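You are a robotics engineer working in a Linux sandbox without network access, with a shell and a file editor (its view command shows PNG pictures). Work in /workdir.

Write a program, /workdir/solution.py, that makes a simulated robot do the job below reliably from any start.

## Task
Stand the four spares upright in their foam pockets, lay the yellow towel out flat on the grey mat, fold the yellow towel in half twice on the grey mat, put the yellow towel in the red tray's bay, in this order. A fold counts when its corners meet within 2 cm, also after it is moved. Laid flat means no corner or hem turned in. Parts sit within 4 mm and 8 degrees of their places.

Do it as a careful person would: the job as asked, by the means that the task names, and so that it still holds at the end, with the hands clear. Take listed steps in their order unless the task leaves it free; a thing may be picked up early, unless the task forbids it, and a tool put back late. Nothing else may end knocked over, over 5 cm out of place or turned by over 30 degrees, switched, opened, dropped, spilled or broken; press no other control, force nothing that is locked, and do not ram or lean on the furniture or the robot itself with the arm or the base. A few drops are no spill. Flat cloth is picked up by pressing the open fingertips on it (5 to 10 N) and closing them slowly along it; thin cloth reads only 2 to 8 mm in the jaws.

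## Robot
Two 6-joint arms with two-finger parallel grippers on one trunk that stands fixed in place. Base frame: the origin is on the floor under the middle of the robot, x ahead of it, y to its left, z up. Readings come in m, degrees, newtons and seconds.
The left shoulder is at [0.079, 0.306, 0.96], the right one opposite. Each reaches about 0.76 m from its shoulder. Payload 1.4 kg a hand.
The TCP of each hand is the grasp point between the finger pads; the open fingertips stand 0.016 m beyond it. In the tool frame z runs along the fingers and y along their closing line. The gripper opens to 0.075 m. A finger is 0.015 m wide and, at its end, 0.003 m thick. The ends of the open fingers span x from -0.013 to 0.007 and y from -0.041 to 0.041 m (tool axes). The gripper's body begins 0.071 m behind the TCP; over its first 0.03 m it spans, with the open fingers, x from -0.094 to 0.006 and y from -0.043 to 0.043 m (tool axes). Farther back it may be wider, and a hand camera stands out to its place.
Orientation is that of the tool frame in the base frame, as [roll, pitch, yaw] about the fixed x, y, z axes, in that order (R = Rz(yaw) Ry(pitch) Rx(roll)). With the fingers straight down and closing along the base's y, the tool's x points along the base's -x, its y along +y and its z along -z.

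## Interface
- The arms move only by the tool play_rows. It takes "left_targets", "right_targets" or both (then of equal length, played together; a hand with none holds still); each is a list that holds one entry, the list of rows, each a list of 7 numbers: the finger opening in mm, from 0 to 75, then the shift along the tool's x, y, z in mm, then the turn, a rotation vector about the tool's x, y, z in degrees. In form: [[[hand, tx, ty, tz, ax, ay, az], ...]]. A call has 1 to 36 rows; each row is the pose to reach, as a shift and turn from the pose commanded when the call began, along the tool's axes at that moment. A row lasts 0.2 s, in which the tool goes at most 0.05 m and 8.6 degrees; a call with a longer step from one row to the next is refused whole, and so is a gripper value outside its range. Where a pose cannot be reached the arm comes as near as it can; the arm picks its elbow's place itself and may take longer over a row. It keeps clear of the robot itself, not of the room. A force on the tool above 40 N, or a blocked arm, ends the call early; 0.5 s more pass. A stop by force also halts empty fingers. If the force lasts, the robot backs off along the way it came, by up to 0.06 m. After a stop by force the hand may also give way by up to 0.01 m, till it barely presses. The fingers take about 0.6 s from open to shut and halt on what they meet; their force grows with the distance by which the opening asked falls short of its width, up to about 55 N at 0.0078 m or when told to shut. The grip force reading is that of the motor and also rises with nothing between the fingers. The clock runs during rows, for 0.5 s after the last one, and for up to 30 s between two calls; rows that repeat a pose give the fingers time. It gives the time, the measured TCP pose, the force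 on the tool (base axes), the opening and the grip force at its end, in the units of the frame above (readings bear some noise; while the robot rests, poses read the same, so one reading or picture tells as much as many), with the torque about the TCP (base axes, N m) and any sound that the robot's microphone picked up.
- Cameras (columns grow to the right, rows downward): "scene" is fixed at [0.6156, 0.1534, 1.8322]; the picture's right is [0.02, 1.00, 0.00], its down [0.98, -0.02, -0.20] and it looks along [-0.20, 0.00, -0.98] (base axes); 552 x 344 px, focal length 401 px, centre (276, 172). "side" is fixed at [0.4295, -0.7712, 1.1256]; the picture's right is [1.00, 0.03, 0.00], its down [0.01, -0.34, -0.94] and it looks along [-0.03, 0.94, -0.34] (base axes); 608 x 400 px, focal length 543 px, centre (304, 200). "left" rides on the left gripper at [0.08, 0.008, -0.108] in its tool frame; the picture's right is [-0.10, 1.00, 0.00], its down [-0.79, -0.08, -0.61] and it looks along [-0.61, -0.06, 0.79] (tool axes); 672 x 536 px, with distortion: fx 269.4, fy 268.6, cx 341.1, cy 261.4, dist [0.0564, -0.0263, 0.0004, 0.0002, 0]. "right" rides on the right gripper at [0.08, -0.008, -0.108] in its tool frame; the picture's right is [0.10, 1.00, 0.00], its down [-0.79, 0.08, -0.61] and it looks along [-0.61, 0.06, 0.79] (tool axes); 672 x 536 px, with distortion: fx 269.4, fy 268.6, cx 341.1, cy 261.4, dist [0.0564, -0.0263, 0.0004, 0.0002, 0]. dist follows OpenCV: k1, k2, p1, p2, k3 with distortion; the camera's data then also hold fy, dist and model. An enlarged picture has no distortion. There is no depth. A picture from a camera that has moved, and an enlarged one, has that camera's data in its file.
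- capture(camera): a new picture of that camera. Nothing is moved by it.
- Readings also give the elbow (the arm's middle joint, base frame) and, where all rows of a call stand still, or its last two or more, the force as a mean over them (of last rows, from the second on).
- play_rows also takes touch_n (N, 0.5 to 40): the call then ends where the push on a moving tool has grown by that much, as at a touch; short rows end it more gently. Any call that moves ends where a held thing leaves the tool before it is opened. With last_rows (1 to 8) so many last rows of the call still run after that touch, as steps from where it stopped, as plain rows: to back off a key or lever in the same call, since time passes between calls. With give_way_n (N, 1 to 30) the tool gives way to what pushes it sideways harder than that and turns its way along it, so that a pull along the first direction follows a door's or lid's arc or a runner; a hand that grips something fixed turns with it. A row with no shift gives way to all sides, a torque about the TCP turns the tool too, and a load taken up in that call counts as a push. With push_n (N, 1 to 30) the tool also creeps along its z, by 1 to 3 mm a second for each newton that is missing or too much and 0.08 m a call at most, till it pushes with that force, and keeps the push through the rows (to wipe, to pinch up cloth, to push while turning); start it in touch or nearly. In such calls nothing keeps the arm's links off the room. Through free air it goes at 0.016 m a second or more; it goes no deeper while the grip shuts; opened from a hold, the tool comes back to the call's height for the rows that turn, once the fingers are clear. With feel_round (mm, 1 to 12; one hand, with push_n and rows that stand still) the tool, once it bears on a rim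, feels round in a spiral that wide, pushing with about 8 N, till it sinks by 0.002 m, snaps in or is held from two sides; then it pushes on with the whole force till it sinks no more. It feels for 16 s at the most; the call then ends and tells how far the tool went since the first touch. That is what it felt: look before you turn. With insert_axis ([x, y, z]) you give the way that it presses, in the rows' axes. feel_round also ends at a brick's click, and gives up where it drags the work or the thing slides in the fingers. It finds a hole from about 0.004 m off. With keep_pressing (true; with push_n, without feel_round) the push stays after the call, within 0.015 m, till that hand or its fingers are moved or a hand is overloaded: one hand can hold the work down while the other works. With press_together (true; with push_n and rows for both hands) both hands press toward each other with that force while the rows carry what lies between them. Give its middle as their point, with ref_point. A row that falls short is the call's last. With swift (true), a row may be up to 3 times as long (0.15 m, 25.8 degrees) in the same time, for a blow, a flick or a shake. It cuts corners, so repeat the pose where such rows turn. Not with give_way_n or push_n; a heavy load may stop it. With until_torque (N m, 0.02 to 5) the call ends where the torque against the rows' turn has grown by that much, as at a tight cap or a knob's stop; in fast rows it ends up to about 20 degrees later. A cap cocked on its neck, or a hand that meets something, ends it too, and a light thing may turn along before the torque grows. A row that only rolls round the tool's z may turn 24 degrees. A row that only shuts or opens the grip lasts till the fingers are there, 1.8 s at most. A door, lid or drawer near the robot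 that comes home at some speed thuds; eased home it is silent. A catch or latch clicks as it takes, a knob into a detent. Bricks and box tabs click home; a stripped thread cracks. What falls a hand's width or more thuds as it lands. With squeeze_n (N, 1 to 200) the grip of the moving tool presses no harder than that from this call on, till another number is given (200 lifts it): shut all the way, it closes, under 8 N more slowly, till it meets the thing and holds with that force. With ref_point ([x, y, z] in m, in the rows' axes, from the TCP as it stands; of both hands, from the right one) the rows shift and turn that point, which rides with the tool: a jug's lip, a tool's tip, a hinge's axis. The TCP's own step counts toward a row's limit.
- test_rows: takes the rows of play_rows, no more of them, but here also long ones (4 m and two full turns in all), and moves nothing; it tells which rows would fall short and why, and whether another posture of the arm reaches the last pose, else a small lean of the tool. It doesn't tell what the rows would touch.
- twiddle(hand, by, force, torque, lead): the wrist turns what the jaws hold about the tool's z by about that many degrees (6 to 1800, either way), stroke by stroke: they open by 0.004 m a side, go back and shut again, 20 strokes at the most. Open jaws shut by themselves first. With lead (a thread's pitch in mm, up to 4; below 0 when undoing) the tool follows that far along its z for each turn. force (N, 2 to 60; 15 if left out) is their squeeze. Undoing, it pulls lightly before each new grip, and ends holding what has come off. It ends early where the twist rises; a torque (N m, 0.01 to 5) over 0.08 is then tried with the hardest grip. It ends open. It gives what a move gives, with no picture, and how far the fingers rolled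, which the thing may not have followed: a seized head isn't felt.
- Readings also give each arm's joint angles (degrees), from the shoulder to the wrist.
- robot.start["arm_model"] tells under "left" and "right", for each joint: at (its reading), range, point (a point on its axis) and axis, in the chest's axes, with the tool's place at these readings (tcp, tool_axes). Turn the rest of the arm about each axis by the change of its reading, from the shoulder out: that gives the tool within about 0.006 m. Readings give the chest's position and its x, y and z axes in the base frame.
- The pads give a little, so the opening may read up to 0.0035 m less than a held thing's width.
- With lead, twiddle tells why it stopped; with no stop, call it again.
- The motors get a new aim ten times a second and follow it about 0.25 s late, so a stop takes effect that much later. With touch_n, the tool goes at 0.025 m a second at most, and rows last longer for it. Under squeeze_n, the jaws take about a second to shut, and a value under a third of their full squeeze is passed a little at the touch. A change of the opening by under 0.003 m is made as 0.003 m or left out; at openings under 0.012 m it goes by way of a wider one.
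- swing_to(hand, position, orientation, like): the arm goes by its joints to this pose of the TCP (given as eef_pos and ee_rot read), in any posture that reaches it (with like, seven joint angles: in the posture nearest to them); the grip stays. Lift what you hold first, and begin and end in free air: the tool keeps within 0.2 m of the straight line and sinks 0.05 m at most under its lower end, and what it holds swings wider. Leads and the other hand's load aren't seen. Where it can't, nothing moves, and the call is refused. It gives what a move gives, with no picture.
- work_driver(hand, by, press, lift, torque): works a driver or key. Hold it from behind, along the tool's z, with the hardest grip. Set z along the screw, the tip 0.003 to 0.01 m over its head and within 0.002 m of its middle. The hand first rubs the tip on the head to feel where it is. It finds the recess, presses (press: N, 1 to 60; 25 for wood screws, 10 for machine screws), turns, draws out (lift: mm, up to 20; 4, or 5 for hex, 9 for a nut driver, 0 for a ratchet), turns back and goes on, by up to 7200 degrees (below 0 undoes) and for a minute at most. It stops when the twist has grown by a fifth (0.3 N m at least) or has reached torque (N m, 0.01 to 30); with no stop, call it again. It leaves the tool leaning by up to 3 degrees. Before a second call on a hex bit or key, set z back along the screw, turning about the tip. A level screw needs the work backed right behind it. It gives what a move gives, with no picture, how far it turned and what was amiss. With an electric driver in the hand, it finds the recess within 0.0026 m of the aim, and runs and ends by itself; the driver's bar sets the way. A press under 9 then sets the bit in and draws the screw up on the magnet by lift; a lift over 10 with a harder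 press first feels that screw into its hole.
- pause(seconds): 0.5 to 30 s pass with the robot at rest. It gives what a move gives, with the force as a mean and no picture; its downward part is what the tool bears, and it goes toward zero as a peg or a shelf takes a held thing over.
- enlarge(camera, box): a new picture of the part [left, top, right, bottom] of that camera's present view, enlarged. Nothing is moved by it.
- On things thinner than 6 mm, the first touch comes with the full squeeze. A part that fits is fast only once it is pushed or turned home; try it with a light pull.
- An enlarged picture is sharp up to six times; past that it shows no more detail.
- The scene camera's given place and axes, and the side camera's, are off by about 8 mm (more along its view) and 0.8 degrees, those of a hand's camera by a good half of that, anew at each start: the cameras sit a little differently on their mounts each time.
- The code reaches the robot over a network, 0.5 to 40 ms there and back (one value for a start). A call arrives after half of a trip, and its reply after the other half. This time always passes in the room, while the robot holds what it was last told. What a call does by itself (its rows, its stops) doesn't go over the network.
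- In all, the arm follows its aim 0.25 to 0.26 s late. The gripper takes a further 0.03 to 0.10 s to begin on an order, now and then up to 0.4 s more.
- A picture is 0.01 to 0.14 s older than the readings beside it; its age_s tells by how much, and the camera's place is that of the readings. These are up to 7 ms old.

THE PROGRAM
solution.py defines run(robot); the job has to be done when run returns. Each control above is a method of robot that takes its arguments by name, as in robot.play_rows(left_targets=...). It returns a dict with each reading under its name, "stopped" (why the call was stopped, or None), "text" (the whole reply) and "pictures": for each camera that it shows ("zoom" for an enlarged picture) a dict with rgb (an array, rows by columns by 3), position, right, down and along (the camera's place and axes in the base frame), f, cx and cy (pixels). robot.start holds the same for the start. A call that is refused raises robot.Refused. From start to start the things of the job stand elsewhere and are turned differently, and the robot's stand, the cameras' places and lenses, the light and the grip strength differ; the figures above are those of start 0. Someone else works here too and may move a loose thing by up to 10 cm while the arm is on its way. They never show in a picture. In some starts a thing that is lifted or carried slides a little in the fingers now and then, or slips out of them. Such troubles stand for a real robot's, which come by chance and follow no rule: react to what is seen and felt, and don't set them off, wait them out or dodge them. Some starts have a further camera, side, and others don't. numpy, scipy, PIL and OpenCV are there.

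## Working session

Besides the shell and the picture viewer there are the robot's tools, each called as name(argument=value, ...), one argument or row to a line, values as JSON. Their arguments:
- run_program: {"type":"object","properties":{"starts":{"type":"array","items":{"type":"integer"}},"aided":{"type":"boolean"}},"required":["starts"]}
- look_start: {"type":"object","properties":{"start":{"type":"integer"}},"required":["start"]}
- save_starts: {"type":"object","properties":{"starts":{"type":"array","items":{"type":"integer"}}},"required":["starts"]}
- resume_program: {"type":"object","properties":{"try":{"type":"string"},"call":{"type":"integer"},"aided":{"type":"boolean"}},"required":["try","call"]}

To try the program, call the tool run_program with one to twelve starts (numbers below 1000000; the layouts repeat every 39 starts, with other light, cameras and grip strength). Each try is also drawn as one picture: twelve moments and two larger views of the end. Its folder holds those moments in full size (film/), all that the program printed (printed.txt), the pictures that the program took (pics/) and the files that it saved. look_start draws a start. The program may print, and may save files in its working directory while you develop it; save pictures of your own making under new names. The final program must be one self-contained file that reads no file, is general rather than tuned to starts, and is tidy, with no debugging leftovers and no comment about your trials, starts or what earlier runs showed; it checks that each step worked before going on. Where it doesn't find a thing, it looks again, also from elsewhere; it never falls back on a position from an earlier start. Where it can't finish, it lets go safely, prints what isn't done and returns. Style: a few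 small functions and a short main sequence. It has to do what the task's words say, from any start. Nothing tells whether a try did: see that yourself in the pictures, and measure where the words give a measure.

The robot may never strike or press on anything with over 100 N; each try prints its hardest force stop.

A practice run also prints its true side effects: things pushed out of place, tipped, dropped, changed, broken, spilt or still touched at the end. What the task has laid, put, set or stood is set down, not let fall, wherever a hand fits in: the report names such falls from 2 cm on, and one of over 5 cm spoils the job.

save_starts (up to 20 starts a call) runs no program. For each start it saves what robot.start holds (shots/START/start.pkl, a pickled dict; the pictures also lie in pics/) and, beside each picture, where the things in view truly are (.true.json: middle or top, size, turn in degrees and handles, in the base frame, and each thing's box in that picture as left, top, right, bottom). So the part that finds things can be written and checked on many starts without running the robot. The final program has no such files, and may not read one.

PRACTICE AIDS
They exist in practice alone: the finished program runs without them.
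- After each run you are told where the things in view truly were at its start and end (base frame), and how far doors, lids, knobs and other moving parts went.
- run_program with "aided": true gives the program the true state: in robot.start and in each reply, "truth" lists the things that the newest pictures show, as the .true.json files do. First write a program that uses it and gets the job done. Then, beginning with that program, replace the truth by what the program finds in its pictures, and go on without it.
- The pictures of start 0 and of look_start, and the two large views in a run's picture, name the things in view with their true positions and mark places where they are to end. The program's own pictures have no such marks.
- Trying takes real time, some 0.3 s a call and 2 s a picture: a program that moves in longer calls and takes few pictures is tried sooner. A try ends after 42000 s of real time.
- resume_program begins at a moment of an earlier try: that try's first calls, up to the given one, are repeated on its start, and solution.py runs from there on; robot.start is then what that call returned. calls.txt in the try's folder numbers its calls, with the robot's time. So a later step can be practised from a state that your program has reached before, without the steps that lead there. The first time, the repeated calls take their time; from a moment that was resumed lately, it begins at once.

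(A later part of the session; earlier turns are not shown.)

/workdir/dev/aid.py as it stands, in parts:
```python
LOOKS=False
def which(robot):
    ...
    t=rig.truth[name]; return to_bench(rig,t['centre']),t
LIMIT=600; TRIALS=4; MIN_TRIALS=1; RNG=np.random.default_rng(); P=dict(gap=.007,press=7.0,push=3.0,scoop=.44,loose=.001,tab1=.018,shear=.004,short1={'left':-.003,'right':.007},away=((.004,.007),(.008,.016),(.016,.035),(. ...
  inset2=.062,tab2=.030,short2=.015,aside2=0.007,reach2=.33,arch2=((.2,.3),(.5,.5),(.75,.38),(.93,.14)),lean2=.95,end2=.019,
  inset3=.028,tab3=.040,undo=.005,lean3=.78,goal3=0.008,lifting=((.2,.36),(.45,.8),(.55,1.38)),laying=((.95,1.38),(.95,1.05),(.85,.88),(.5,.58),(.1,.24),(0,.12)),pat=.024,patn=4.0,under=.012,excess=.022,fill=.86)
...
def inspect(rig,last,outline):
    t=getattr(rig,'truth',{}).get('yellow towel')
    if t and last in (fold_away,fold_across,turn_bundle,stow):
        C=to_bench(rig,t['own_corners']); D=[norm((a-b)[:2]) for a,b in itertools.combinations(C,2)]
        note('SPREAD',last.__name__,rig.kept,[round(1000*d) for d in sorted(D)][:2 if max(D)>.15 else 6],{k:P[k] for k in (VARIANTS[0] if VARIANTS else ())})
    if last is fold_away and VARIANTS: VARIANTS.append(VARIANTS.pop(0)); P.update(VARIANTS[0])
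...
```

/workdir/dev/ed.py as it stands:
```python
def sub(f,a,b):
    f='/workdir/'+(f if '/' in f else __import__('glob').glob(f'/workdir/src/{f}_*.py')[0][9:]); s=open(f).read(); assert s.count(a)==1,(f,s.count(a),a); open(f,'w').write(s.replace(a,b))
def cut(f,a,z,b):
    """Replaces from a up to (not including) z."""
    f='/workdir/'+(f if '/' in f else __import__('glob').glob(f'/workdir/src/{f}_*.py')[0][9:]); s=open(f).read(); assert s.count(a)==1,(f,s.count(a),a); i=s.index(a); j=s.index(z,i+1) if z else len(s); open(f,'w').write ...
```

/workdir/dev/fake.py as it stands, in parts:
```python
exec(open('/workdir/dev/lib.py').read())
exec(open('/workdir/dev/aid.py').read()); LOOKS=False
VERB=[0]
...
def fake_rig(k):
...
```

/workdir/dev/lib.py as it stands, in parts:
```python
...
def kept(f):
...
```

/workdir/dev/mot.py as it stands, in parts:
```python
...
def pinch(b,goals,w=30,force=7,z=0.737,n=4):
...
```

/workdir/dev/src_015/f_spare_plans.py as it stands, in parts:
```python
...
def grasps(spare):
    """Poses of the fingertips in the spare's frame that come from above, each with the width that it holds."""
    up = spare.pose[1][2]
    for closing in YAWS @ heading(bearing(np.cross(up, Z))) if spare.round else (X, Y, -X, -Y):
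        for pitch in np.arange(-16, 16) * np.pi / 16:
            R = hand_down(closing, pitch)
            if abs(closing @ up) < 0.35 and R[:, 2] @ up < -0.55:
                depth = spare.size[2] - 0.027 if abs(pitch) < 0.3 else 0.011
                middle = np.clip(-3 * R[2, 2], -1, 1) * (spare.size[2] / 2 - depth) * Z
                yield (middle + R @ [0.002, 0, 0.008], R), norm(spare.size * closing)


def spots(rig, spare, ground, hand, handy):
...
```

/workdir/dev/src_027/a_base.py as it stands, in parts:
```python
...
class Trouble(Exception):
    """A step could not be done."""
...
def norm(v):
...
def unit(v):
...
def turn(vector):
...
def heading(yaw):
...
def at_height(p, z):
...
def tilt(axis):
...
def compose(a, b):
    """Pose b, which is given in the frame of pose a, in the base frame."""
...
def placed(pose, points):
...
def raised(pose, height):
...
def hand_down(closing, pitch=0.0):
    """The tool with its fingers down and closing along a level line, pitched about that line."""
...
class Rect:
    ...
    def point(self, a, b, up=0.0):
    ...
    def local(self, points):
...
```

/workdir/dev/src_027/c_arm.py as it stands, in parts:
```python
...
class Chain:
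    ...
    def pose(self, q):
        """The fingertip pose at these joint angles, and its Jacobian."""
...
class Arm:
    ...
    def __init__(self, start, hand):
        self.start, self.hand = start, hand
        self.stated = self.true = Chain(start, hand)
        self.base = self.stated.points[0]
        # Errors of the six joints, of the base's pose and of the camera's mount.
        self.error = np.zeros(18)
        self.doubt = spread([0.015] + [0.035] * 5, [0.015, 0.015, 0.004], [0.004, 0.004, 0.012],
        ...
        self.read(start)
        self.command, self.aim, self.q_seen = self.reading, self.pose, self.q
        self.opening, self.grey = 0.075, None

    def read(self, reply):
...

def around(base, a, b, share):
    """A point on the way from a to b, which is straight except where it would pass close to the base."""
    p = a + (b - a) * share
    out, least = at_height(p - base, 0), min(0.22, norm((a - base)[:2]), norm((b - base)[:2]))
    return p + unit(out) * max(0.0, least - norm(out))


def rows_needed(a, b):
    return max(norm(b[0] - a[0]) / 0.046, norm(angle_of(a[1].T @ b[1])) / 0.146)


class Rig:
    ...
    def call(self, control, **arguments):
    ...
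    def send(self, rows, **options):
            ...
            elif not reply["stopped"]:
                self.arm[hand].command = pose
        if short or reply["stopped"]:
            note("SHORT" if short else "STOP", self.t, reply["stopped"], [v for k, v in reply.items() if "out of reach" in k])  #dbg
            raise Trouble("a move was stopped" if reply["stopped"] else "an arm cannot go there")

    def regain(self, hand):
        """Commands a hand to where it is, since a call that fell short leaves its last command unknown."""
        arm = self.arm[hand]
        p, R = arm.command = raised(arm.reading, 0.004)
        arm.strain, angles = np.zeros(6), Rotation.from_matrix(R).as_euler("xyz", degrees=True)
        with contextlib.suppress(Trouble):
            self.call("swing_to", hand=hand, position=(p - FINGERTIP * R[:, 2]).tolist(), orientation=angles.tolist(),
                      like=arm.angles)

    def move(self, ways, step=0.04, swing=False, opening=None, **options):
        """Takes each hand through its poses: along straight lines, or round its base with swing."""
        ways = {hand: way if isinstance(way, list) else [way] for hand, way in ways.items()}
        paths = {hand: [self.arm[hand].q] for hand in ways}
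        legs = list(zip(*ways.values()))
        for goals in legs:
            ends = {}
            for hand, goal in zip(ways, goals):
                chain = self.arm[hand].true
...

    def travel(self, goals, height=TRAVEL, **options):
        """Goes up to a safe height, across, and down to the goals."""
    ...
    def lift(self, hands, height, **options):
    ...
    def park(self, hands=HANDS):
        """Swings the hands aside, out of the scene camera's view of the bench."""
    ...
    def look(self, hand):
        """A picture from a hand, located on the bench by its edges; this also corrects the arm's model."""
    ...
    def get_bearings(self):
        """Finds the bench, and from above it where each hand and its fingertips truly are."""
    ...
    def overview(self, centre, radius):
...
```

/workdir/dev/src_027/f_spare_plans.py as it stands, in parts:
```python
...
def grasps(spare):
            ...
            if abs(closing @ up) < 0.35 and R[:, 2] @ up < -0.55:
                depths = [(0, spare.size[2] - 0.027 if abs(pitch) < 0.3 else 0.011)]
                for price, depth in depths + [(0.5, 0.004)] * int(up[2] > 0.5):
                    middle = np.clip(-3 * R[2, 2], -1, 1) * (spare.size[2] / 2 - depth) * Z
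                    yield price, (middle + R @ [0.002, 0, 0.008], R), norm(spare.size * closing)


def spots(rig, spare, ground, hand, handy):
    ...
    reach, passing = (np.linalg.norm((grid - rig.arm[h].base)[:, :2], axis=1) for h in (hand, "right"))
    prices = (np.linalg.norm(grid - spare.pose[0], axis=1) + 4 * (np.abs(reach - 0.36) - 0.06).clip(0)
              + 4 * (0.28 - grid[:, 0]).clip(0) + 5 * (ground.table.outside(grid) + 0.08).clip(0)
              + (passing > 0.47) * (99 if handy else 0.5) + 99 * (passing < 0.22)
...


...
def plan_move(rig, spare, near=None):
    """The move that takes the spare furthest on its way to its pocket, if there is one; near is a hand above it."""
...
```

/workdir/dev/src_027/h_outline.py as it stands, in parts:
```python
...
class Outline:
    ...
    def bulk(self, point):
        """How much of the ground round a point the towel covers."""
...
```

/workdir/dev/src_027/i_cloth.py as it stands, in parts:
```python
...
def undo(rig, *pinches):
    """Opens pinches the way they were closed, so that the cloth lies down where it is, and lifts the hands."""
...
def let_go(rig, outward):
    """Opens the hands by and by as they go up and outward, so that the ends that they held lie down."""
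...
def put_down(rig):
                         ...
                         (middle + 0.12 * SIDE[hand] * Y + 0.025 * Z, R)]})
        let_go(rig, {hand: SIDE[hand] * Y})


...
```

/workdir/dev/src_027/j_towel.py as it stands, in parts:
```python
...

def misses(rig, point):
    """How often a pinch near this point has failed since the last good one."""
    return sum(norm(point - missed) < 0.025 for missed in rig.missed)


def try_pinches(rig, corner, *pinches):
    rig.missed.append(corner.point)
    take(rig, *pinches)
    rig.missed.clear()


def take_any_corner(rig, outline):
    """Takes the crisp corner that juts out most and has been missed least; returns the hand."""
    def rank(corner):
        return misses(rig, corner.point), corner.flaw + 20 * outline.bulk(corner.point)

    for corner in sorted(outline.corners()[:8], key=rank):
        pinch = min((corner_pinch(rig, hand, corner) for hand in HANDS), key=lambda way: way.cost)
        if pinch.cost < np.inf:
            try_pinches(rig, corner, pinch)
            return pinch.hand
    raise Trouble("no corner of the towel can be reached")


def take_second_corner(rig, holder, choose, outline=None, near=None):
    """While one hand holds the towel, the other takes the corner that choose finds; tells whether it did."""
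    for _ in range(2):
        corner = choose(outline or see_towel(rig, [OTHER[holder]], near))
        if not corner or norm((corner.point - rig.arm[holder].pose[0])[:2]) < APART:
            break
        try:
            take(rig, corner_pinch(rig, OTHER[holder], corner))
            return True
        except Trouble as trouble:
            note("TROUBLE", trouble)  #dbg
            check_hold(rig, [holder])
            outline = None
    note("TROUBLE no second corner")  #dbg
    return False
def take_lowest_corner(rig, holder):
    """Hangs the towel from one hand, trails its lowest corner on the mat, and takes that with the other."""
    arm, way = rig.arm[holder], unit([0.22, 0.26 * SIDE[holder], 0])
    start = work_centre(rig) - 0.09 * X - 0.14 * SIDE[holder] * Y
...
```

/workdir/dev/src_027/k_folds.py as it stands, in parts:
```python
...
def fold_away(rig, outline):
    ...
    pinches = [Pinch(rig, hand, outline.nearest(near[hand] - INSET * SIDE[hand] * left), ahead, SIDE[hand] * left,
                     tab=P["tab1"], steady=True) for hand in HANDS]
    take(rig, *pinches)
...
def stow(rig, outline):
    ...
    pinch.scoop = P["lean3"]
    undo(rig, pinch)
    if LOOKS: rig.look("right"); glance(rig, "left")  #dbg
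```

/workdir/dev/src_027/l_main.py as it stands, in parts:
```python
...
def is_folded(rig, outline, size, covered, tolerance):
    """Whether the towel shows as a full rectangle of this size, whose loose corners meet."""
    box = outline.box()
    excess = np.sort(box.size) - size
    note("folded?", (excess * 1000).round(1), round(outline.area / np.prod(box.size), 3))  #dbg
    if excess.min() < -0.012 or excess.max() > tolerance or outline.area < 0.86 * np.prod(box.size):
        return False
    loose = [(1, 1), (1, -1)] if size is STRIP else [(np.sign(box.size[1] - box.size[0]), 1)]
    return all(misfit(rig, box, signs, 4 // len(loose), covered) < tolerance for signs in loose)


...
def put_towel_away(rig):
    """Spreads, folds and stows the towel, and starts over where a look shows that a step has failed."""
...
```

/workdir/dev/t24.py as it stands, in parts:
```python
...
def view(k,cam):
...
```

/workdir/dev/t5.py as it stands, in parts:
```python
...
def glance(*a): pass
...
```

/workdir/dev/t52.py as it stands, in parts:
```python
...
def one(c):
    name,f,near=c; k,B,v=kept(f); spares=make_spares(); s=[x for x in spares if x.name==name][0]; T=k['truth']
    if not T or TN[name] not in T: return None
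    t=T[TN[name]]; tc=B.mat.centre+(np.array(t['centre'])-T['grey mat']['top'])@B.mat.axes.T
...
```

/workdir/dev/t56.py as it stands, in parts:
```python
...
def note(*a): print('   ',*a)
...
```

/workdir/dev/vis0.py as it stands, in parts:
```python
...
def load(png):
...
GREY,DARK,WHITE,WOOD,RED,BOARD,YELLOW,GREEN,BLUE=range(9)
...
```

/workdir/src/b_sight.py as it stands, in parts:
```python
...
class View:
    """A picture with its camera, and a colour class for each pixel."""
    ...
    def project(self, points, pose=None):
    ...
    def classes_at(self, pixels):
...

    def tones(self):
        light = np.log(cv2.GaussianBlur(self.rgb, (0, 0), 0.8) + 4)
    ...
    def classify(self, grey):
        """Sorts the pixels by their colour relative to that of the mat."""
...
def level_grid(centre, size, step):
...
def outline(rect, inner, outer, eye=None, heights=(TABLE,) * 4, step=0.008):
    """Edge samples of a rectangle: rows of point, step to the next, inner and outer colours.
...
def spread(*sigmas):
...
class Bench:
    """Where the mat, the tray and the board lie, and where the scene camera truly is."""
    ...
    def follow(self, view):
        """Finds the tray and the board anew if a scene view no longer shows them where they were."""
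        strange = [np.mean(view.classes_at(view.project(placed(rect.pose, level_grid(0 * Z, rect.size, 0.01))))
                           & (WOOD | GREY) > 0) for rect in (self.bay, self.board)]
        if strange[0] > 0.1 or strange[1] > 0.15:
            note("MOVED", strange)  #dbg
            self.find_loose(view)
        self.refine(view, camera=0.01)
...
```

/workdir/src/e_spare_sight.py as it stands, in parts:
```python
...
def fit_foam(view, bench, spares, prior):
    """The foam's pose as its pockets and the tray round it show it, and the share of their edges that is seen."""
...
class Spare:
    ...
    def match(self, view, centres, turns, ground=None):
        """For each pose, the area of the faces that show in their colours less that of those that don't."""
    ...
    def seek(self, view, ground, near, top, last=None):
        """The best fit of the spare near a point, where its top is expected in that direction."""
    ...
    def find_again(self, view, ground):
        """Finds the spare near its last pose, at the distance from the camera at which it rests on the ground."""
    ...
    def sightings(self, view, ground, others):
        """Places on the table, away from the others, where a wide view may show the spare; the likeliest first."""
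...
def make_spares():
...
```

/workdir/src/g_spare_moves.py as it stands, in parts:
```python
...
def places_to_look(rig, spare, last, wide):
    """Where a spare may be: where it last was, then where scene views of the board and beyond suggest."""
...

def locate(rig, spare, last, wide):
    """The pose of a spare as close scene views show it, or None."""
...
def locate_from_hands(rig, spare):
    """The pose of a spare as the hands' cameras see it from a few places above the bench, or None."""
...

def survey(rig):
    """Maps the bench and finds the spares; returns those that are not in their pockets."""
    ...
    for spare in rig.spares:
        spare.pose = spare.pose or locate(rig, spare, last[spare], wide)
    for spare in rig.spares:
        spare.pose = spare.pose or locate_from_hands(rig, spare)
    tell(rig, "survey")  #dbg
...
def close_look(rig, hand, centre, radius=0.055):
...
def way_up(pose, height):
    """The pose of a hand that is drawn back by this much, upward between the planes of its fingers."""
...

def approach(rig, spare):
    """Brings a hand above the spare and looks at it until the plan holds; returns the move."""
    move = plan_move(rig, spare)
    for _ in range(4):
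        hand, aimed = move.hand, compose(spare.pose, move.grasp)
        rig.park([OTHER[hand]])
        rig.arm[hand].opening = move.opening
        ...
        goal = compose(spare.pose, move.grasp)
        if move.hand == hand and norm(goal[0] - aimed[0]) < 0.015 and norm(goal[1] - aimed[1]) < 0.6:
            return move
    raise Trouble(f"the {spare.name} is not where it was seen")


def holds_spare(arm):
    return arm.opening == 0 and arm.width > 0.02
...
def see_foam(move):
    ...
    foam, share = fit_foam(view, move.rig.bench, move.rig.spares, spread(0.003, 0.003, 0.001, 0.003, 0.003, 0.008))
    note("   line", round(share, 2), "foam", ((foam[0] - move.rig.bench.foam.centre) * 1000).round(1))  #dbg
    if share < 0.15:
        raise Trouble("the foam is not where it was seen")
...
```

```bash
cd /workdir; cat > /tmp/e1.py <<'EOF'
exec(open('dev/ed.py').read())
# arms
cut('c','def around(','def rows_needed','''def around(base, a, b, share):
    """A point on the way from a to b that swings round the base."""
    start, end = (complex(*(p - base)[:2]) for p in (a, b))
    swung = np.angle(start) + share * np.angle(end / start)
    reach = abs(start) + share * (abs(end) - abs(start))
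    return at_height(base + reach * heading(swung), a[2] + share * (b[2] - a[2]))


''')
cut('c','    def regain(','    def move(','''    def regain(self, hand):
        """Commands a hand afresh, since a call that fell short leaves its last command unknown.

        If the hand cannot stay where it is, it goes a little up, and outward or to its own side."""
        arm = self.arm[hand]
        (p, R), arm.command, arm.strain = arm.reading, arm.reading, np.zeros(6)
        angles = Rotation.from_matrix(R).as_euler("xyz", degrees=True).tolist()
        outward = unit(unit(at_height(p - arm.base, 0)) + X)
        for shift in (0.004 * Z, 0.03 * Z + 0.02 * outward, 0.03 * Z + 0.04 * SIDE[hand] * Y)[arm.stuck:]:
            with contextlib.suppress(Trouble):
                self.call("swing_to", hand=hand, position=(p + shift - FINGERTIP * R[:, 2]).tolist(),
                          orientation=angles, like=arm.angles)
                arm.command = p + shift, R
                note("   regained", shift)  #dbg
                break

''')
sub('c','''                self.arm[hand].command = pose
''','''                self.arm[hand].command = pose
            self.arm[hand].stuck = short
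''')
sub('c','self.opening, self.grey = 0.075, None','self.opening, self.grey, self.stuck = 0.075, None, False')
# foam
sub('b','''        strange = [np.mean(view.classes_at(view.project(placed(rect.pose, level_grid(0 * Z, rect.size, 0.01))))
                           & (WOOD | GREY) > 0) for rect in (self.bay, self.board)]
        if strange[0] > 0.1 or strange[1] > 0.15:
            note("MOVED", strange)  #dbg
''','''        strange = (view.share(self.bay, WOOD | GREY) > 0.1, view.share(self.board, WOOD | GREY) > 0.15,
                   view.share(self.foam, RED | WOOD) > 0.2)
        if any(strange):
            note("MOVED", strange)  #dbg
''')
sub('b','''    def tones(self):''','''    def share(self, rect, colours):
        """How much of a rectangle shows in these colours."""
        points = placed(rect.pose, level_grid(0 * Z, rect.size, 0.005))
        return np.mean(self.classes_at(self.project(points)) & colours > 0)

    def tones(self):''')
sub('g','''    note("   line", round(share, 2),''','''    note("   line", round(share, 2), round(view.share(move.rig.bench.foam, RED | WOOD), 2),''')
sub('g','if share < 0.15:','if share < 0.15 or view.share(move.rig.bench.foam, RED | WOOD) > 0.2:')
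# spare plans
sub('f','''                depths = [(0, spare.size[2] - 0.027 if abs(pitch) < 0.3 else 0.011)]
                for price, depth in depths + [(0.5, 0.004)] * int(up[2] > 0.5):
                    middle = np.clip(-3 * R[2, 2], -1, 1) * (spare.size[2] / 2 - depth) * Z
                    yield price, (middle + R @ [0.002, 0, 0.008], R), norm(spare.size * closing)
''','''                depth = spare.size[2] - 0.027 if abs(pitch) < 0.3 else 0.011
                middle = np.clip(-3 * R[2, 2], -1, 1) * (spare.size[2] / 2 - depth) * Z
                for price, rise in ((0, 0), (0.5, (depth - 0.004) * Z if up[2] > 0.5 else 0.005 * up)):
                    yield price, (middle + rise + R @ [0.002, 0, 0.008], R), norm(spare.size * closing)
''')
sub('f','''    prices = (np.linalg.norm(grid - spare.pose[0], axis=1) + 4 * (np.abs(reach - 0.36) - 0.06).clip(0)
''','''    way = np.linalg.norm((grid - spare.origin)[:, :2], axis=1)
    prices = (way + (way < 0.05) + 4 * (np.abs(reach - 0.36) - 0.06).clip(0)
''')
EOF
grep -n "spots(" src/*.py dev/*.py | head
```

```text
src/f_spare_plans.py:31:def spots(rig, spare, ground, hand, handy):
src/f_spare_plans.py:90:            places = list(spots(self.rig, self.spare, self.ground, self.hand, self.spare.pose[1][2, 2] > 0.8))
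```

```bash
cd /workdir; sed -i 's/spare.origin/spare.pose[0]/' /tmp/e1.py; cat >> /tmp/e1.py <<'EOF'
# ghosts
cut('g','def locate(rig','def survey','''def misses(rig, point):
    """How often a hand has come to this point in vain since the last time that one took something."""
    return sum(norm(point - missed) < 0.025 for missed in rig.missed)


def best_fit(rig, spare, looks):
    """The pose that fits best in these looks: views, each with a place and the way in which the top may point."""
    best, others = (FAIR_FIT, None), [other.pose[0] for other in rig.spares if other.pose]
    for view, near, top in looks:
        score, pose = spare.seek(view, rig.terrain, near, top)
        if pose and all(norm(pose[0] - other) > 0.022 for other in others):
            best = max(best, (score - 0.2 * min(2, misses(rig, pose[0])), pose), key=first)
        if best[0] > GOOD_FIT:
            break
    return best[1]


def scene_looks(rig, places):
    """Close scene views of these places; a spare that lies there has mostly toppled away from the board's middle."""
    board, tried = rig.bench.board, []
    for near in places:
        if all(norm(near - place) > 0.01 for place in tried):
            tried.append(near)
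            middle = board.point(np.clip(board.local(near)[0], -0.1, 0.1), 0)
            yield rig.overview(near, 0.07), near, unit(Z + unit(at_height(near - middle, 0)))


def hand_looks(rig, spare):
    """Views from the hands at a few places above the bench, where they may show the spare."""
    for hand, ahead, aside in (("left", 0.3, 0.1), ("left", 0.3, -0.15), ("right", 0.3, 0.15), ("right", 0.3, -0.1)):
        rig.park([OTHER[hand]])
        rig.travel({hand: (at_height(rig.arm[hand].base + [ahead, aside, 0], 1.0), hand_down(Y))})
        view = rig.look(hand)
        for near in spare.sightings(view, rig.terrain, [other.pose[0] for other in rig.spares if other.pose]):
            yield view, near, Z


''')
sub('g','spare.pose = spare.pose or locate(rig, spare, last[spare], wide)','spare.pose = spare.pose or best_fit(rig, spare, scene_looks(rig, places_to_look(rig, spare, last[spare], wide)))')
sub('g','spare.pose = spare.pose or locate_from_hands(rig, spare)','spare.pose = spare.pose or best_fit(rig, spare, hand_looks(rig, spare))')
sub('g','''    move = plan_move(rig, spare)
    for _ in range(4):
''','''    move = plan_move(rig, spare)
    rig.missed.append(spare.pose[0])
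    for _ in range(4):
''')
sub('g','''norm(goal[1] - aimed[1]) < 0.6:
''','''norm(goal[1] - aimed[1]) < 0.6:
            rig.missed.clear()
''')
cut('j','def misses(','def try_pinches','')
# towel
sub('j','''    def rank(corner):
        return misses(rig, corner.point), corner.flaw + 20 * outline.bulk(corner.point)

''','''    box = outline.box()
    folded = 0.86 * np.prod(box.size) < outline.area < 0.65 * np.prod(TOWEL_SIZE)

    def rank(corner):
        closed = folded and tuple(np.sign(box.local(corner.point)[:2])) not in loose_corners(box)
        return misses(rig, corner.point), closed, corner.flaw + 20 * outline.bulk(corner.point)

''')
sub('j','''def take_any_corner(rig, outline):
    """Takes the crisp corner that juts out most and has been missed least; returns the hand."""
''','''def loose_corners(box):
    """Where the folds of this program leave the towel's corners, as signs along the axes of its box."""
    return [(1, 1), (1, -1)] if box.size.max() > 0.3 else [(np.sign(box.size[1] - box.size[0]), 1)]


def take_any_corner(rig, outline):
    """Takes the crisp, loose corner that juts out most and has been missed least; returns the hand."""
''')
sub('l','''    loose = [(1, 1), (1, -1)] if size is STRIP else [(np.sign(box.size[1] - box.size[0]), 1)]
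''','''    loose = loose_corners(box)
''')
sub('j','unit([0.22, 0.26 * SIDE[holder], 0])','unit({"left": [0.15, 0.31, 0], "right": [0.22, -0.26, 0]}[holder])')
sub('i','''        let_go(rig, {hand: SIDE[hand] * Y})
''','''        rig.missed.append(at_height(rig.arm[hand].pose[0] + 0.01 * SIDE[hand] * Y, TABLE))
        let_go(rig, {hand: SIDE[hand] * Y})
''')
sub('k','tab=P["tab1"]','tab=P["tab1"][hand]')
sub('k','''    undo(rig, pinch)
    if LOOKS: rig.look("right"); glance(rig, "left")  #dbg
''','''    undo(rig, pinch)
    glance(rig, "left")  #dbg
    pat = pinch.hem + (0.02 + pinch.opening / 2) * pinch.inward + 4 * LAYER * Z, hand_down(pinch.closing, pinch.pitch)
    rig.move({"right": [raised(pat, 0.04), raised(pat, 0.002)]}, step=0.012)
    glance(rig, "patted")  #dbg
    rig.lift(["right"], 0.05, step=0.02)
''')
sub('dev/aid.py','tab1=.018,shear=.004,short1={\'left\':-.003,\'right\':.007}','tab1={\'left\':.0195,\'right\':.0155},shear=.006,short1={\'left\':-.002,\'right\':.0115}')
sub('dev/aid.py','aside2=0.007','aside2=0.005')
EOF
python /tmp/e1.py && python dev/t5.py 0 0 10 14 2>&1 | grep -v -E "^(pinch|TOWEL|FOLD|hems|stretch|trail)" | head -60; cat dev/t56.py | head -30
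```

```text
===== 0 [0.54  0.185] [0.4725 0.208  0.735 ]
  COLLIDES left [0.4927 0.0397 0.7207] -0.017
  COLLIDES right [0.3391 0.1566 0.7115] -0.024
  COLLIDES right [0.3165 0.2368 0.6944] -0.045
   end tilt [array([8., 2.]), array([25., 18.])]
  COLLIDES right [0.3699 0.0053 0.7231] -0.012
   end tilt [array([6., 1.]), array([25., 18.])]
  COLLIDES right [0.3399 0.0226 0.7245] -0.011
   end tilt [array([-14.,   2.]), array([-2., 20.])]
  COLLIDES left [0.4085 0.0637 0.7265] -0.012
   end tilt [array([  8., -48.]), array([ 0., -0.])]
   end tilt [array([ 0., -0.]), array([ 0., -0.])]
  COLLIDES right [0.3673 0.1092 0.726 ] -0.012
   end tilt [array([ 0., -0.]), array([0., 0.])]
time 286.2
===== 10 [0.54  0.135] [0.4725 0.158  0.735 ]
  COLLIDES right [ 0.4856 -0.0291  0.7165] -0.021
   end tilt [array([7., 1.]), array([21., 13.])]
  COLLIDES right [ 0.3692 -0.0436  0.7262] -0.009
   end tilt [array([6., 0.]), array([21., 13.])]
  COLLIDES right [ 0.3392 -0.026   0.7277] -0.008
   end tilt [array([-14.,   1.]), array([-4., 15.])]
  COLLIDES left [0.4035 0.0173 0.7255] -0.013
   end tilt [array([  3., -52.]), array([ 0., -0.])]
   end tilt [array([ 0., -0.]), array([ 0., -0.])]
   end tilt [array([ 0., -0.]), array([0., 0.])]
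time 278.7
===== 14 [0.39  0.235] [0.4375 0.2505 0.735 ]
  COLLIDES right [0.3081 0.1936 0.7087] -0.029
  COLLIDES right [0.2839 0.2776 0.6919] -0.047
   end tilt [array([4., 1.]), array([23., 20.])]
  COLLIDES right [0.3369 0.0471 0.7222] -0.013
   end tilt [array([0., 0.]), array([23., 20.])]
  COLLIDES right [0.3069 0.0643 0.7234] -0.012
   end tilt [array([-17.,   3.]), array([-3., 23.])]
  COLLIDES left [0.3798 0.1033 0.7293] -0.009
   end tilt [array([ 10., -44.]), array([ 0., -0.])]
   end tilt [array([ 1., -0.]), array([ 0., -0.])]
  COLLIDES right [0.3092 0.1513 0.7258] -0.013
   end tilt [array([ 0., -0.]), array([0., 8.])]
time 282.4
# bench fit on the parked captures of runs, and follow() on their wide views
import sys,pickle,glob,json,os,cv2,numpy as np,time
for _f in sorted(glob.glob(os.environ.get('SRC','/workdir/src')+'/[a-z]_*.py')): exec(compile(open(_f).read(),_f,'exec'))
def note(*a): print('   ',*a)
n=0
for d in sorted(glob.glob('runs/02[4-9]_*')+glob.glob('runs/01[578]_*')):
    fs=[f for f in sorted(glob.glob(d+'/pics/*_scene.json')) if '000_' not in f]; ks=sorted(glob.glob(d+'/v0*.pkl'))[:8]
    if not fs or not ks: continue
    pic=json.load(open(fs[0])); im=cv2.imread(fs[0][:-4]+'png')
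    if im is None: continue
    pic['rgb']=im[...,::-1].copy(); T=pickle.load(open(ks[-1],'rb'))['truth']
    B=Bench(pic); M=np.array(T['grey mat']['top']); tb=lambda P: B.mat.centre+(np.array(P)-M)@B.mat.axes.T; n+=1
    e=[((r.centre-tb(T[n].get('centre') or T[n]['top']))[:2]*1000).round() if n in T else np.zeros(2) for r,n in ((B.tray,'red call-out tray'),(B.board,'narrow spares board'))]
    if max(map(norm,e))>4 or '52' in d: print(d,'tray',e[0],round(np.degrees(B.tray.yaw)),'board',e[1],round(np.degrees(B.board.yaw)))
print(n)
```

```bash
cd /workdir; cat > dev/t58.py <<'EOF'
exec(open('/workdir/dev/lib.py').read())
A=[];W=[]
for d in sorted(glob.glob('runs/027_*')):
    v=None
    for line in open(d+'/log.txt'):
        m=re.match(r'   view (\d+) (\w+)',line)
        if m: prev=v; v=f'{d}/v{int(m[1]):03d}_{m[2]}.pkl'
        if line.startswith('   line'):
            k,B,vw=kept(v); sp=make_spares()
            for s in sp: s.pose=k['spares'][s.name]
            fit_foam(vw,B,sp,spread(0.003, 0.003, 0.001, 0.003, 0.003, 0.008)); A.append((round(vw.share(B.foam,RED|WOOD),2),v))
        if line.startswith('survey foam'):
            k,B,vw=kept(prev); W.append((round(vw.share(B.foam,RED|WOOD),2),prev))
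for L in (A,W):
    print(np.percentile([a for a,v in L if '52' not in v.split('/')[1]],[50,90,100]),[a for a,v in L if '52' in v.split('/')[1]])
EOF
python dev/t58.py
```

```text
[0.04 0.06 0.08] [np.float64(0.64), np.float64(0.67), np.float64(0.59), np.float64(0.48), np.float64(0.34), np.float64(0.3), np.float64(0.21), np.float64(0.16)]
[0.03  0.057 0.08 ] [np.float64(1.0), np.float64(0.9), np.float64(0.25), np.float64(0.66), np.float64(0.66), np.float64(0.66), np.float64(0.66)]
```

```bash
cd /workdir; cat runs/026_start2/solution.py; sed -i 's/view.share(self.foam, RED | WOOD) > 0.2)/view.share(self.foam, RED | WOOD) > 0.15)/' src/b_sight.py; sed -i 's/RED | WOOD) > 0.2:/RED | WOOD) > 0.15:/' src/g_spare_moves.py; ls runs | awk -F_start '{a[$1]=a[$1]" "$2} END {for (k in a) print k, a[k]}' | sort | tail -16; ls dev/t4[0-9].py | head -1; head -20 dev/t49.py
```

```text
import glob, traceback
for _f in sorted(glob.glob('/workdir/src/[a-z]_*.py'))+['/workdir/dev/aid.py']: exec(compile(open(_f).read(),_f,'exec'))
def run(robot):
    global LIMIT
    LIMIT=420
    V=[dict(inset2=a,swing2=b,aside2=c) for a,b,c in ((.018,0,-.008),(.045,0,0),(.068,0,0),(.018,.05,-.004),(.045,.025,0),(.068,0,0),(.045,0,0),(.018,.05,-.004),(.068,0,0),(.032,.035,-.002),(.045,0,0),(.068,0,0))]
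    k=[2,41,80,6,45,84,9,48,12,51,17,13].index(which(robot)); VARIANTS[:]=V[k-1:]+V[:k-1] if k else V[-1:]+V[:-1]
    note('WALL',time.ctime(),k,P)
    rig=Rig(robot)
    try:
        rig.get_bearings(); survey(rig)
        while put_towel_away(rig) is True: note('RESULT True',rig.t)
    except Exception: note('END',traceback.format_exc())
    note('END',rig.t,time.ctime())
011  0 16 17 6
012  14 16 17 19 2 6 7 9
013  13 14 16 17 19 2 21 22 3 6 7 9
014  9
015  0 1 12 13 14 19 2 21 22 3 5 9
016  1 12 14 19 2 9
017  0 1 10 16 19 2 22 3 4 6 7 9
018  0 1 13 14 16 17 19 2 4 6 7 9
019  1
020  16
021  16
022  16
023  16
024  0 1 10 12 14 17 2 3 5 6 7 9
026  12 13 17 2 41 45 48 51 6 80 84 9
027  39 40 41 42 44 46 48 49 52 53 58 61
dev/t40.py
import sys,pickle,glob,cv2,numpy as np,re,ast
for _f in sorted(glob.glob('/workdir/src/[a-z]_*.py')): exec(compile(open(_f).read(),_f,'exec'))
rows=[]
for f in sorted(sum([glob.glob(f'runs/{r}_*/log.txt') for r in sys.argv[1:]],[])):
    last=None
    for l in open(f):
        if l.startswith('TOWEL'): last=l
        if l.startswith('flat?') and last and 'TRUE' in last:
            m=re.match(r'flat\? \[(.*?)\] (\S+) (\S+) (\S+) (\[.*?\])',l)
            if float(m[3])<.95: continue
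            C=np.array(ast.literal_eval(re.search(r'TRUE (\[\[.*\]\])',last)[1])); d=ast.literal_eval(last.split('=')[-1]); n=int(last.split()[1])
            loss=max(275-d[0],375-d[1],275-d[2],375-d[3])
            k=pickle.load(open(glob.glob(f'{f[:-8]}/v{n:03d}_*.pkl')[0],'rb')); o=Outline(View(k['picture'],k['pose']).classify(k['grey'])); box=o.box()
            cs=[min(o.corners(),key=lambda c:norm(c.point-p)) for p in box.corners()]; P=np.array([c.point for c in cs])
            sides=np.linalg.norm(P-np.roll(P,-1,0),axis=1); seen=(np.tile([.275,.375],2)-sides)*1000
            rows.append((seen.max(),f"seen {seen.max():3.0f} missing {float(m[4])*1000:3.0f} area {m[3]:5} flaw {max(c.flaw for c in cs):.1f} | open {last.split('open ')[1].split()[0]:4} loss {loss:3} z {C[:,2].max():2} {f.split('/')[1].replace('start','')}:{n}"))
for r in sorted(rows): print(r[1])
```

```bash
cd /workdir; cp -r src dev/src_028; cp dev/aid.py dev/src_028/aid.py; cat > solution.py <<'EOF'
import glob, traceback
for _f in sorted(glob.glob('/workdir/src/[a-z]_*.py'))+['/workdir/dev/aid.py']: exec(compile(open(_f).read(),_f,'exec'))
_run=run; _next=next_step; FORCE=[]
def next_step(rig, outline, steps, covered):
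    step=_next(rig, outline, steps, covered)
    if FORCE and steps[-1] and steps[-1].__name__==FORCE[0]:
        note('FORCED', steps[-1].__name__, step and step.__name__); FORCE.append(FORCE.pop(0)); return spread_towel
    return step
def run(robot):
    global LIMIT
    LIMIT=700; k=which(robot)
    note('WALL',time.ctime(),k,P)
    try:
        if k in (8,11,20,23,25,14):
            FORCE[:]=['stow','fold_across'][::1 if k in (8,20,25) else -1]
            rig=Rig(robot); rig.get_bearings(); survey(rig); put_towel_away(rig)
        else: _run(robot)
    except Exception: note('END',traceback.format_exc())
    note('END',time.ctime())
EOF
python -c "
import solution" && python dev/t52.py 027_ 2>&1 | tail -5; sed -n 1,40p dev/t4.py | head -5; grep -l "plan_move" dev/t*.py
```

```text
     027_start42/v016 1.69 (array([-0.9,  8.2,  0.9]), 0)
     027_start52/v105 1.61 (array([ 3.1,  1.4, 12.2]), 20)
     027_start52/v117 1.66 (array([ 3. ,  1.5, 12.1]), 18)
     027_start52/v130 1.63 (array([ 2.6,  1. , 12. ]), 23)
     027_start52/v148 1.54 (array([ 2.7,  1. , 12. ]), 23)
exec(open('/workdir/dev/lib.py').read())
ims=[]
for spec in sys.argv[2:]:
    d,ids=spec.split(':')
    for f in sorted(glob.glob(f'runs/{d}/v*zoom.pkl')):
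dev/t21.py
```

```bash
cd /workdir; cat > dev/t59.py <<'EOF'
exec(open('/workdir/dev/fake.py').read())
def tell(*a): pass
for k in (15,18):
    rig=fake_rig(k); pic=rig.robot.start['pictures']['scene']; B=rig.bench=Bench(pic); v=View(pic,B.eye).classify(B.grey)
    rig.overview=lambda *a: v; rig.park=lambda *a: None
    rig.look=lambda h: v
    t=time.time(); loose=survey(rig); print(k,time.time()-t,[(s.name,s.pose and (s.pose[0].round(3),round(np.degrees(tilt(s.pose[1][:,2]))))) for s in loose])
    for s in loose:
        if s.pose: m=plan_move(rig,s)
    s=rig.spares[0]; print(best_fit(rig,s,hand_looks(rig,s)))
    s.pose=(B.mat.point(-0.1,-0.1,0.014),turn(X*np.pi/2)); m=plan_move(rig,s)
    s.pose=(B.mat.point(-0.1,-0.1,0.016),turn(X*np.pi)); m=plan_move(rig,s)
EOF
python dev/t59.py 2>&1 | tail -30
```

```text
survey foam [-0.1 -0.4 -0. ] 0.56
15 6.082982778549194 [('crimp box', (array([0.509, 0.418, 0.762]), 82)), ('flux jar', (array([0.665, 0.395, 0.757]), 17)), ('solder reel', None), ('capacitor', (array([0.685, 0.482, 0.751]), 90))]
Traceback (most recent call last):
  File "/workdir/dev/t59.py", line 9, in <module>
    if s.pose: m=plan_move(rig,s)
                 ~~~~~~~~~^^^^^^^
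  File "/workdir/src/f_spare_plans.py", line 137, in plan_move
    raise Trouble(f"the {spare.name} cannot be taken where it lies")
Trouble: the crimp box cannot be taken where it lies
```

```bash
cd /workdir; cat > /tmp/e2.py <<'EOF'
exec(open('dev/ed.py').read())
sub('f','''    raise Trouble(f"the {spare.name} cannot be taken where it lies")''','''    return None''')
cut('g','def approach(','def holds_spare','''def viewpoint(rig, spare):
    """The nearer hand and a pose well above the spare, for a closer look where no way to take it is known."""
    hand = min(HANDS, key=lambda h: norm(rig.arm[h].base - spare.pose[0]))
    out = unit(at_height(spare.pose[0] - rig.arm[hand].base, 0))
    return hand, (spare.pose[0] + 0.05 * Z - 0.02 * out, hand_down(np.cross(Z, out)))


def approach(rig, spare):
    """Brings a hand above the spare and looks at it until the plan holds; returns the move."""
    move = plan_move(rig, spare)
    rig.missed.append(spare.pose[0])
    for _ in range(4):
        hand, aimed = (move.hand, compose(spare.pose, move.grasp)) if move else viewpoint(rig, spare)
        rig.park([OTHER[hand]])
        rig.arm[hand].opening = move.opening if move else 0.075
        rig.travel({hand: way_up(aimed, 0.05)})
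        if not spare.find_again(close_look(rig, hand, spare.pose[0]), rig.terrain):
            break
        tell(rig, "approach", spare)  #dbg
        move = plan_move(rig, spare, near=hand)
        if not move:
            raise Trouble(f"the {spare.name} cannot be taken where it lies")
        goal = compose(spare.pose, move.grasp)
        if move.hand == hand and norm(goal[0] - aimed[0]) < 0.015 and norm(goal[1] - aimed[1]) < 0.6:
            rig.missed.clear()
            return move
    raise Trouble(f"the {spare.name} is not where it was seen")


''')
EOF
python /tmp/e2.py; python dev/t59.py 2>&1 | tail -30
```

```text
survey foam [-0.1 -0.4 -0. ] 0.56
15 6.423793792724609 [('crimp box', (array([0.509, 0.418, 0.762]), 82)), ('flux jar', (array([0.665, 0.395, 0.757]), 17)), ('solder reel', None), ('capacitor', (array([0.685, 0.482, 0.751]), 90))]
plan flux jar left stand price 1.01 tries 1 pick tilt 31 place tilt 23 open 0.020 [0.3834 0.0354 0.7517]
None
survey foam [-0.3 -0.5 -0. ] 0.72
18 7.797165393829346 [('crimp box', (array([0.318, 0.399, 0.76 ]), 15)), ('flux jar', (array([0.33 , 0.478, 0.767]), 23)), ('solder reel', (array([0.489, 0.473, 0.761]), 0)), ('capacitor', (array([0.646, 0.513, 0.75 ]), 90))]
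plan crimp box left stand price 0.42 tries 1 pick tilt 15 place tilt 0 open 0.020 [0.3368 0.0706 0.751 ]
plan flux jar left stand price 0.45 tries 1 pick tilt 12 place tilt 11 open 0.020 [0.3368 0.0706 0.7517]
plan solder reel left stand price 0.04 tries 1 pick tilt 0 place tilt 0 open 0.020 [0.3368 0.0706 0.752 ]
plan capacitor left stand price 1.55 tries 6 pick tilt 45 place tilt 45 open 0.008 [0.2918 0.1006 0.76  ]
None
```

```bash
cd /workdir; cat dev/t21.py; python - <<'EOF'
import json
for k in (15,7,18):
    T=json.load(open(f'/workdir/shots/{k}/pics/000_scene.true.json'))
    T=T if isinstance(T,list) else T.get('things',T)
    for t in T:
        if t['name'] in ('white run capacitor','small solder reel','crimp box','flux jar'): print(k,t)
EOF
```

```text
exec(open('/workdir/dev/fake.py').read())
def note(*a):
    if a[0]=='plan': LAST[0]=' '.join(str(x) for x in a[2:])
LAST=['']
def setup(k,rng=None):
    rig=fake_rig(k); B=rig.bench; rig.terrain=Terrain(B,rig.spares); pic=rig.robot.start['pictures']['scene']; b=Bench(pic)
    v=View(pic,(b.eye[0]+B.mat.centre-b.mat.centre,b.eye[1])).classify(b.grey); rig.terrain.heap_up(v,YELLOW,.075); rig.terrain.heap_up(v,NAVY,.14)
    for s in rig.spares:
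        t=rig.T.get(TN[s.name])
        if not t: continue
        c=np.array(t['centre']); away=unit(at_height(c-B.board.point(np.clip(B.board.local(c)[0],-.1,.1),0),0))
        R=turn(np.cross(Z,away)*np.radians(t['tilt']))@turn(Z*np.radians(t['yaw']+90)); s.pose=(c-R[:,2]*(.003 if s.name=='capacitor' else 0),R)
    return rig
def chain(rig,s):
    out=[]
    for i in range(4):
        t0=time.time()
        try: m=plan_move(rig,s)
        except Trouble as e: out.append(f'FAIL {time.time()-t0:.1f}s'); return out
        a=m.arm; p=raised(compose(s.pose,m.grasp),.022); a.q=a.true.solve(p); a.pose=a.true.pose(a.q)[0]; r=m.route()
        miss=max(norm(a.nearest(g)[0]-g[0]) for g in r); top=max(g[0][2] for g in r)-compose(m.target,m.grasp)[0][2]
        out.append(f'{LAST[0]} {time.time()-t0:.1f}s up {top:.3f} miss {miss:.3f}'); s.pose=m.target
        if m.aim=='pocket': break
    return out
if __name__=='__main__':
  for k in map(int,sys.argv[1:]):
    rig=setup(k); print('==',k,rig.bench.mat.centre[:2])
    for s in rig.spares:
        if s.pose: h=f"{s.name[:5]} {s.pose[0][:2].round(2)} T{np.degrees(tilt(s.pose[1][:,2])):.0f}"; print(h,'\n      '.join(chain(rig,s)))
15 {'name': 'small solder reel', 'centre': [0.52, 0.495, 0.761], 'size': [0.036, 0.036, 0.034], 'yaw': 68.0, 'tilt': 0, 'foot_top_z': [0.744, 0.778], 'box': [378, 165, 392, 179]}
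15 {'name': 'flux jar', 'centre': [0.668, 0.397, 0.757], 'size': [0.042, 0.042, 0.034], 'yaw': -46.0, 'tilt': 17, 'foot_top_z': [0.734, 0.781], 'box': [376, 222, 392, 238]}
15 {'name': 'crimp box', 'centre': [0.518, 0.42, 0.76], 'size': [0.028, 0.052, 0.032], 'yaw': -138.0, 'tilt': 0, 'foot_top_z': [0.744, 0.776], 'box': [356, 173, 372, 193]}
15 {'name': 'white run capacitor', 'centre': [0.693, 0.485, 0.75], 'size': [0.03, 0.03, 0.056], 'yaw': 95.0, 'tilt': 90, 'foot_top_z': [0.732, 0.767], 'box': [402, 212, 420, 231]}
7 {'name': 'small solder reel', 'centre': [0.651, 0.466, 0.761], 'size': [0.036, 0.036, 0.034], 'yaw': 94.0, 'tilt': 0, 'foot_top_z': [0.744, 0.778], 'box': [259, 70, 269, 83]}
7 {'name': 'flux jar', 'centre': [0.463, 0.398, 0.761], 'size': [0.042, 0.042, 0.034], 'yaw': -51.0, 'tilt': 0, 'foot_top_z': [0.744, 0.778], 'box': [226, 110, 239, 124]}
7 {'name': 'crimp box', 'centre': [0.562, 0.502, 0.76], 'size': [0.028, 0.052, 0.032], 'yaw': -57.0, 'tilt': 0, 'foot_top_z': [0.744, 0.776], 'box': [233, 73, 246, 91]}
7 {'name': 'white run capacitor', 'centre': [0.497, 0.563, 0.75], 'size': [0.03, 0.03, 0.056], 'yaw': 4.0, 'tilt': 90, 'foot_top_z': [0.732, 0.767], 'box': [211, 72, 225, 87]}
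18 {'name': 'small solder reel', 'centre': [0.493, 0.472, 0.761], 'size': [0.036, 0.036, 0.034], 'yaw': -3.0, 'tilt': 0, 'foot_top_z': [0.744, 0.778], 'box': [386, 210, 403, 225]}
18 {'name': 'flux jar', 'centre': [0.337, 0.474, 0.761], 'size': [0.042, 0.042, 0.034], 'yaw': -114.0, 'tilt': 0, 'foot_top_z': [0.744, 0.778], 'box': [392, 155, 410, 172]}
18 {'name': 'crimp box', 'centre': [0.322, 0.398, 0.759], 'size': [0.028, 0.052, 0.032], 'yaw': -171.0, 'tilt': 17, 'foot_top_z': [0.735, 0.782], 'box': [364, 147, 384, 161]}
18 {'name': 'white run capacitor', 'centre': [0.652, 0.51, 0.75], 'size': [0.03, 0.03, 0.056], 'yaw': 89.0, 'tilt': 90, 'foot_top_z': [0.732, 0.767], 'box': [395, 268, 409, 291]}
```

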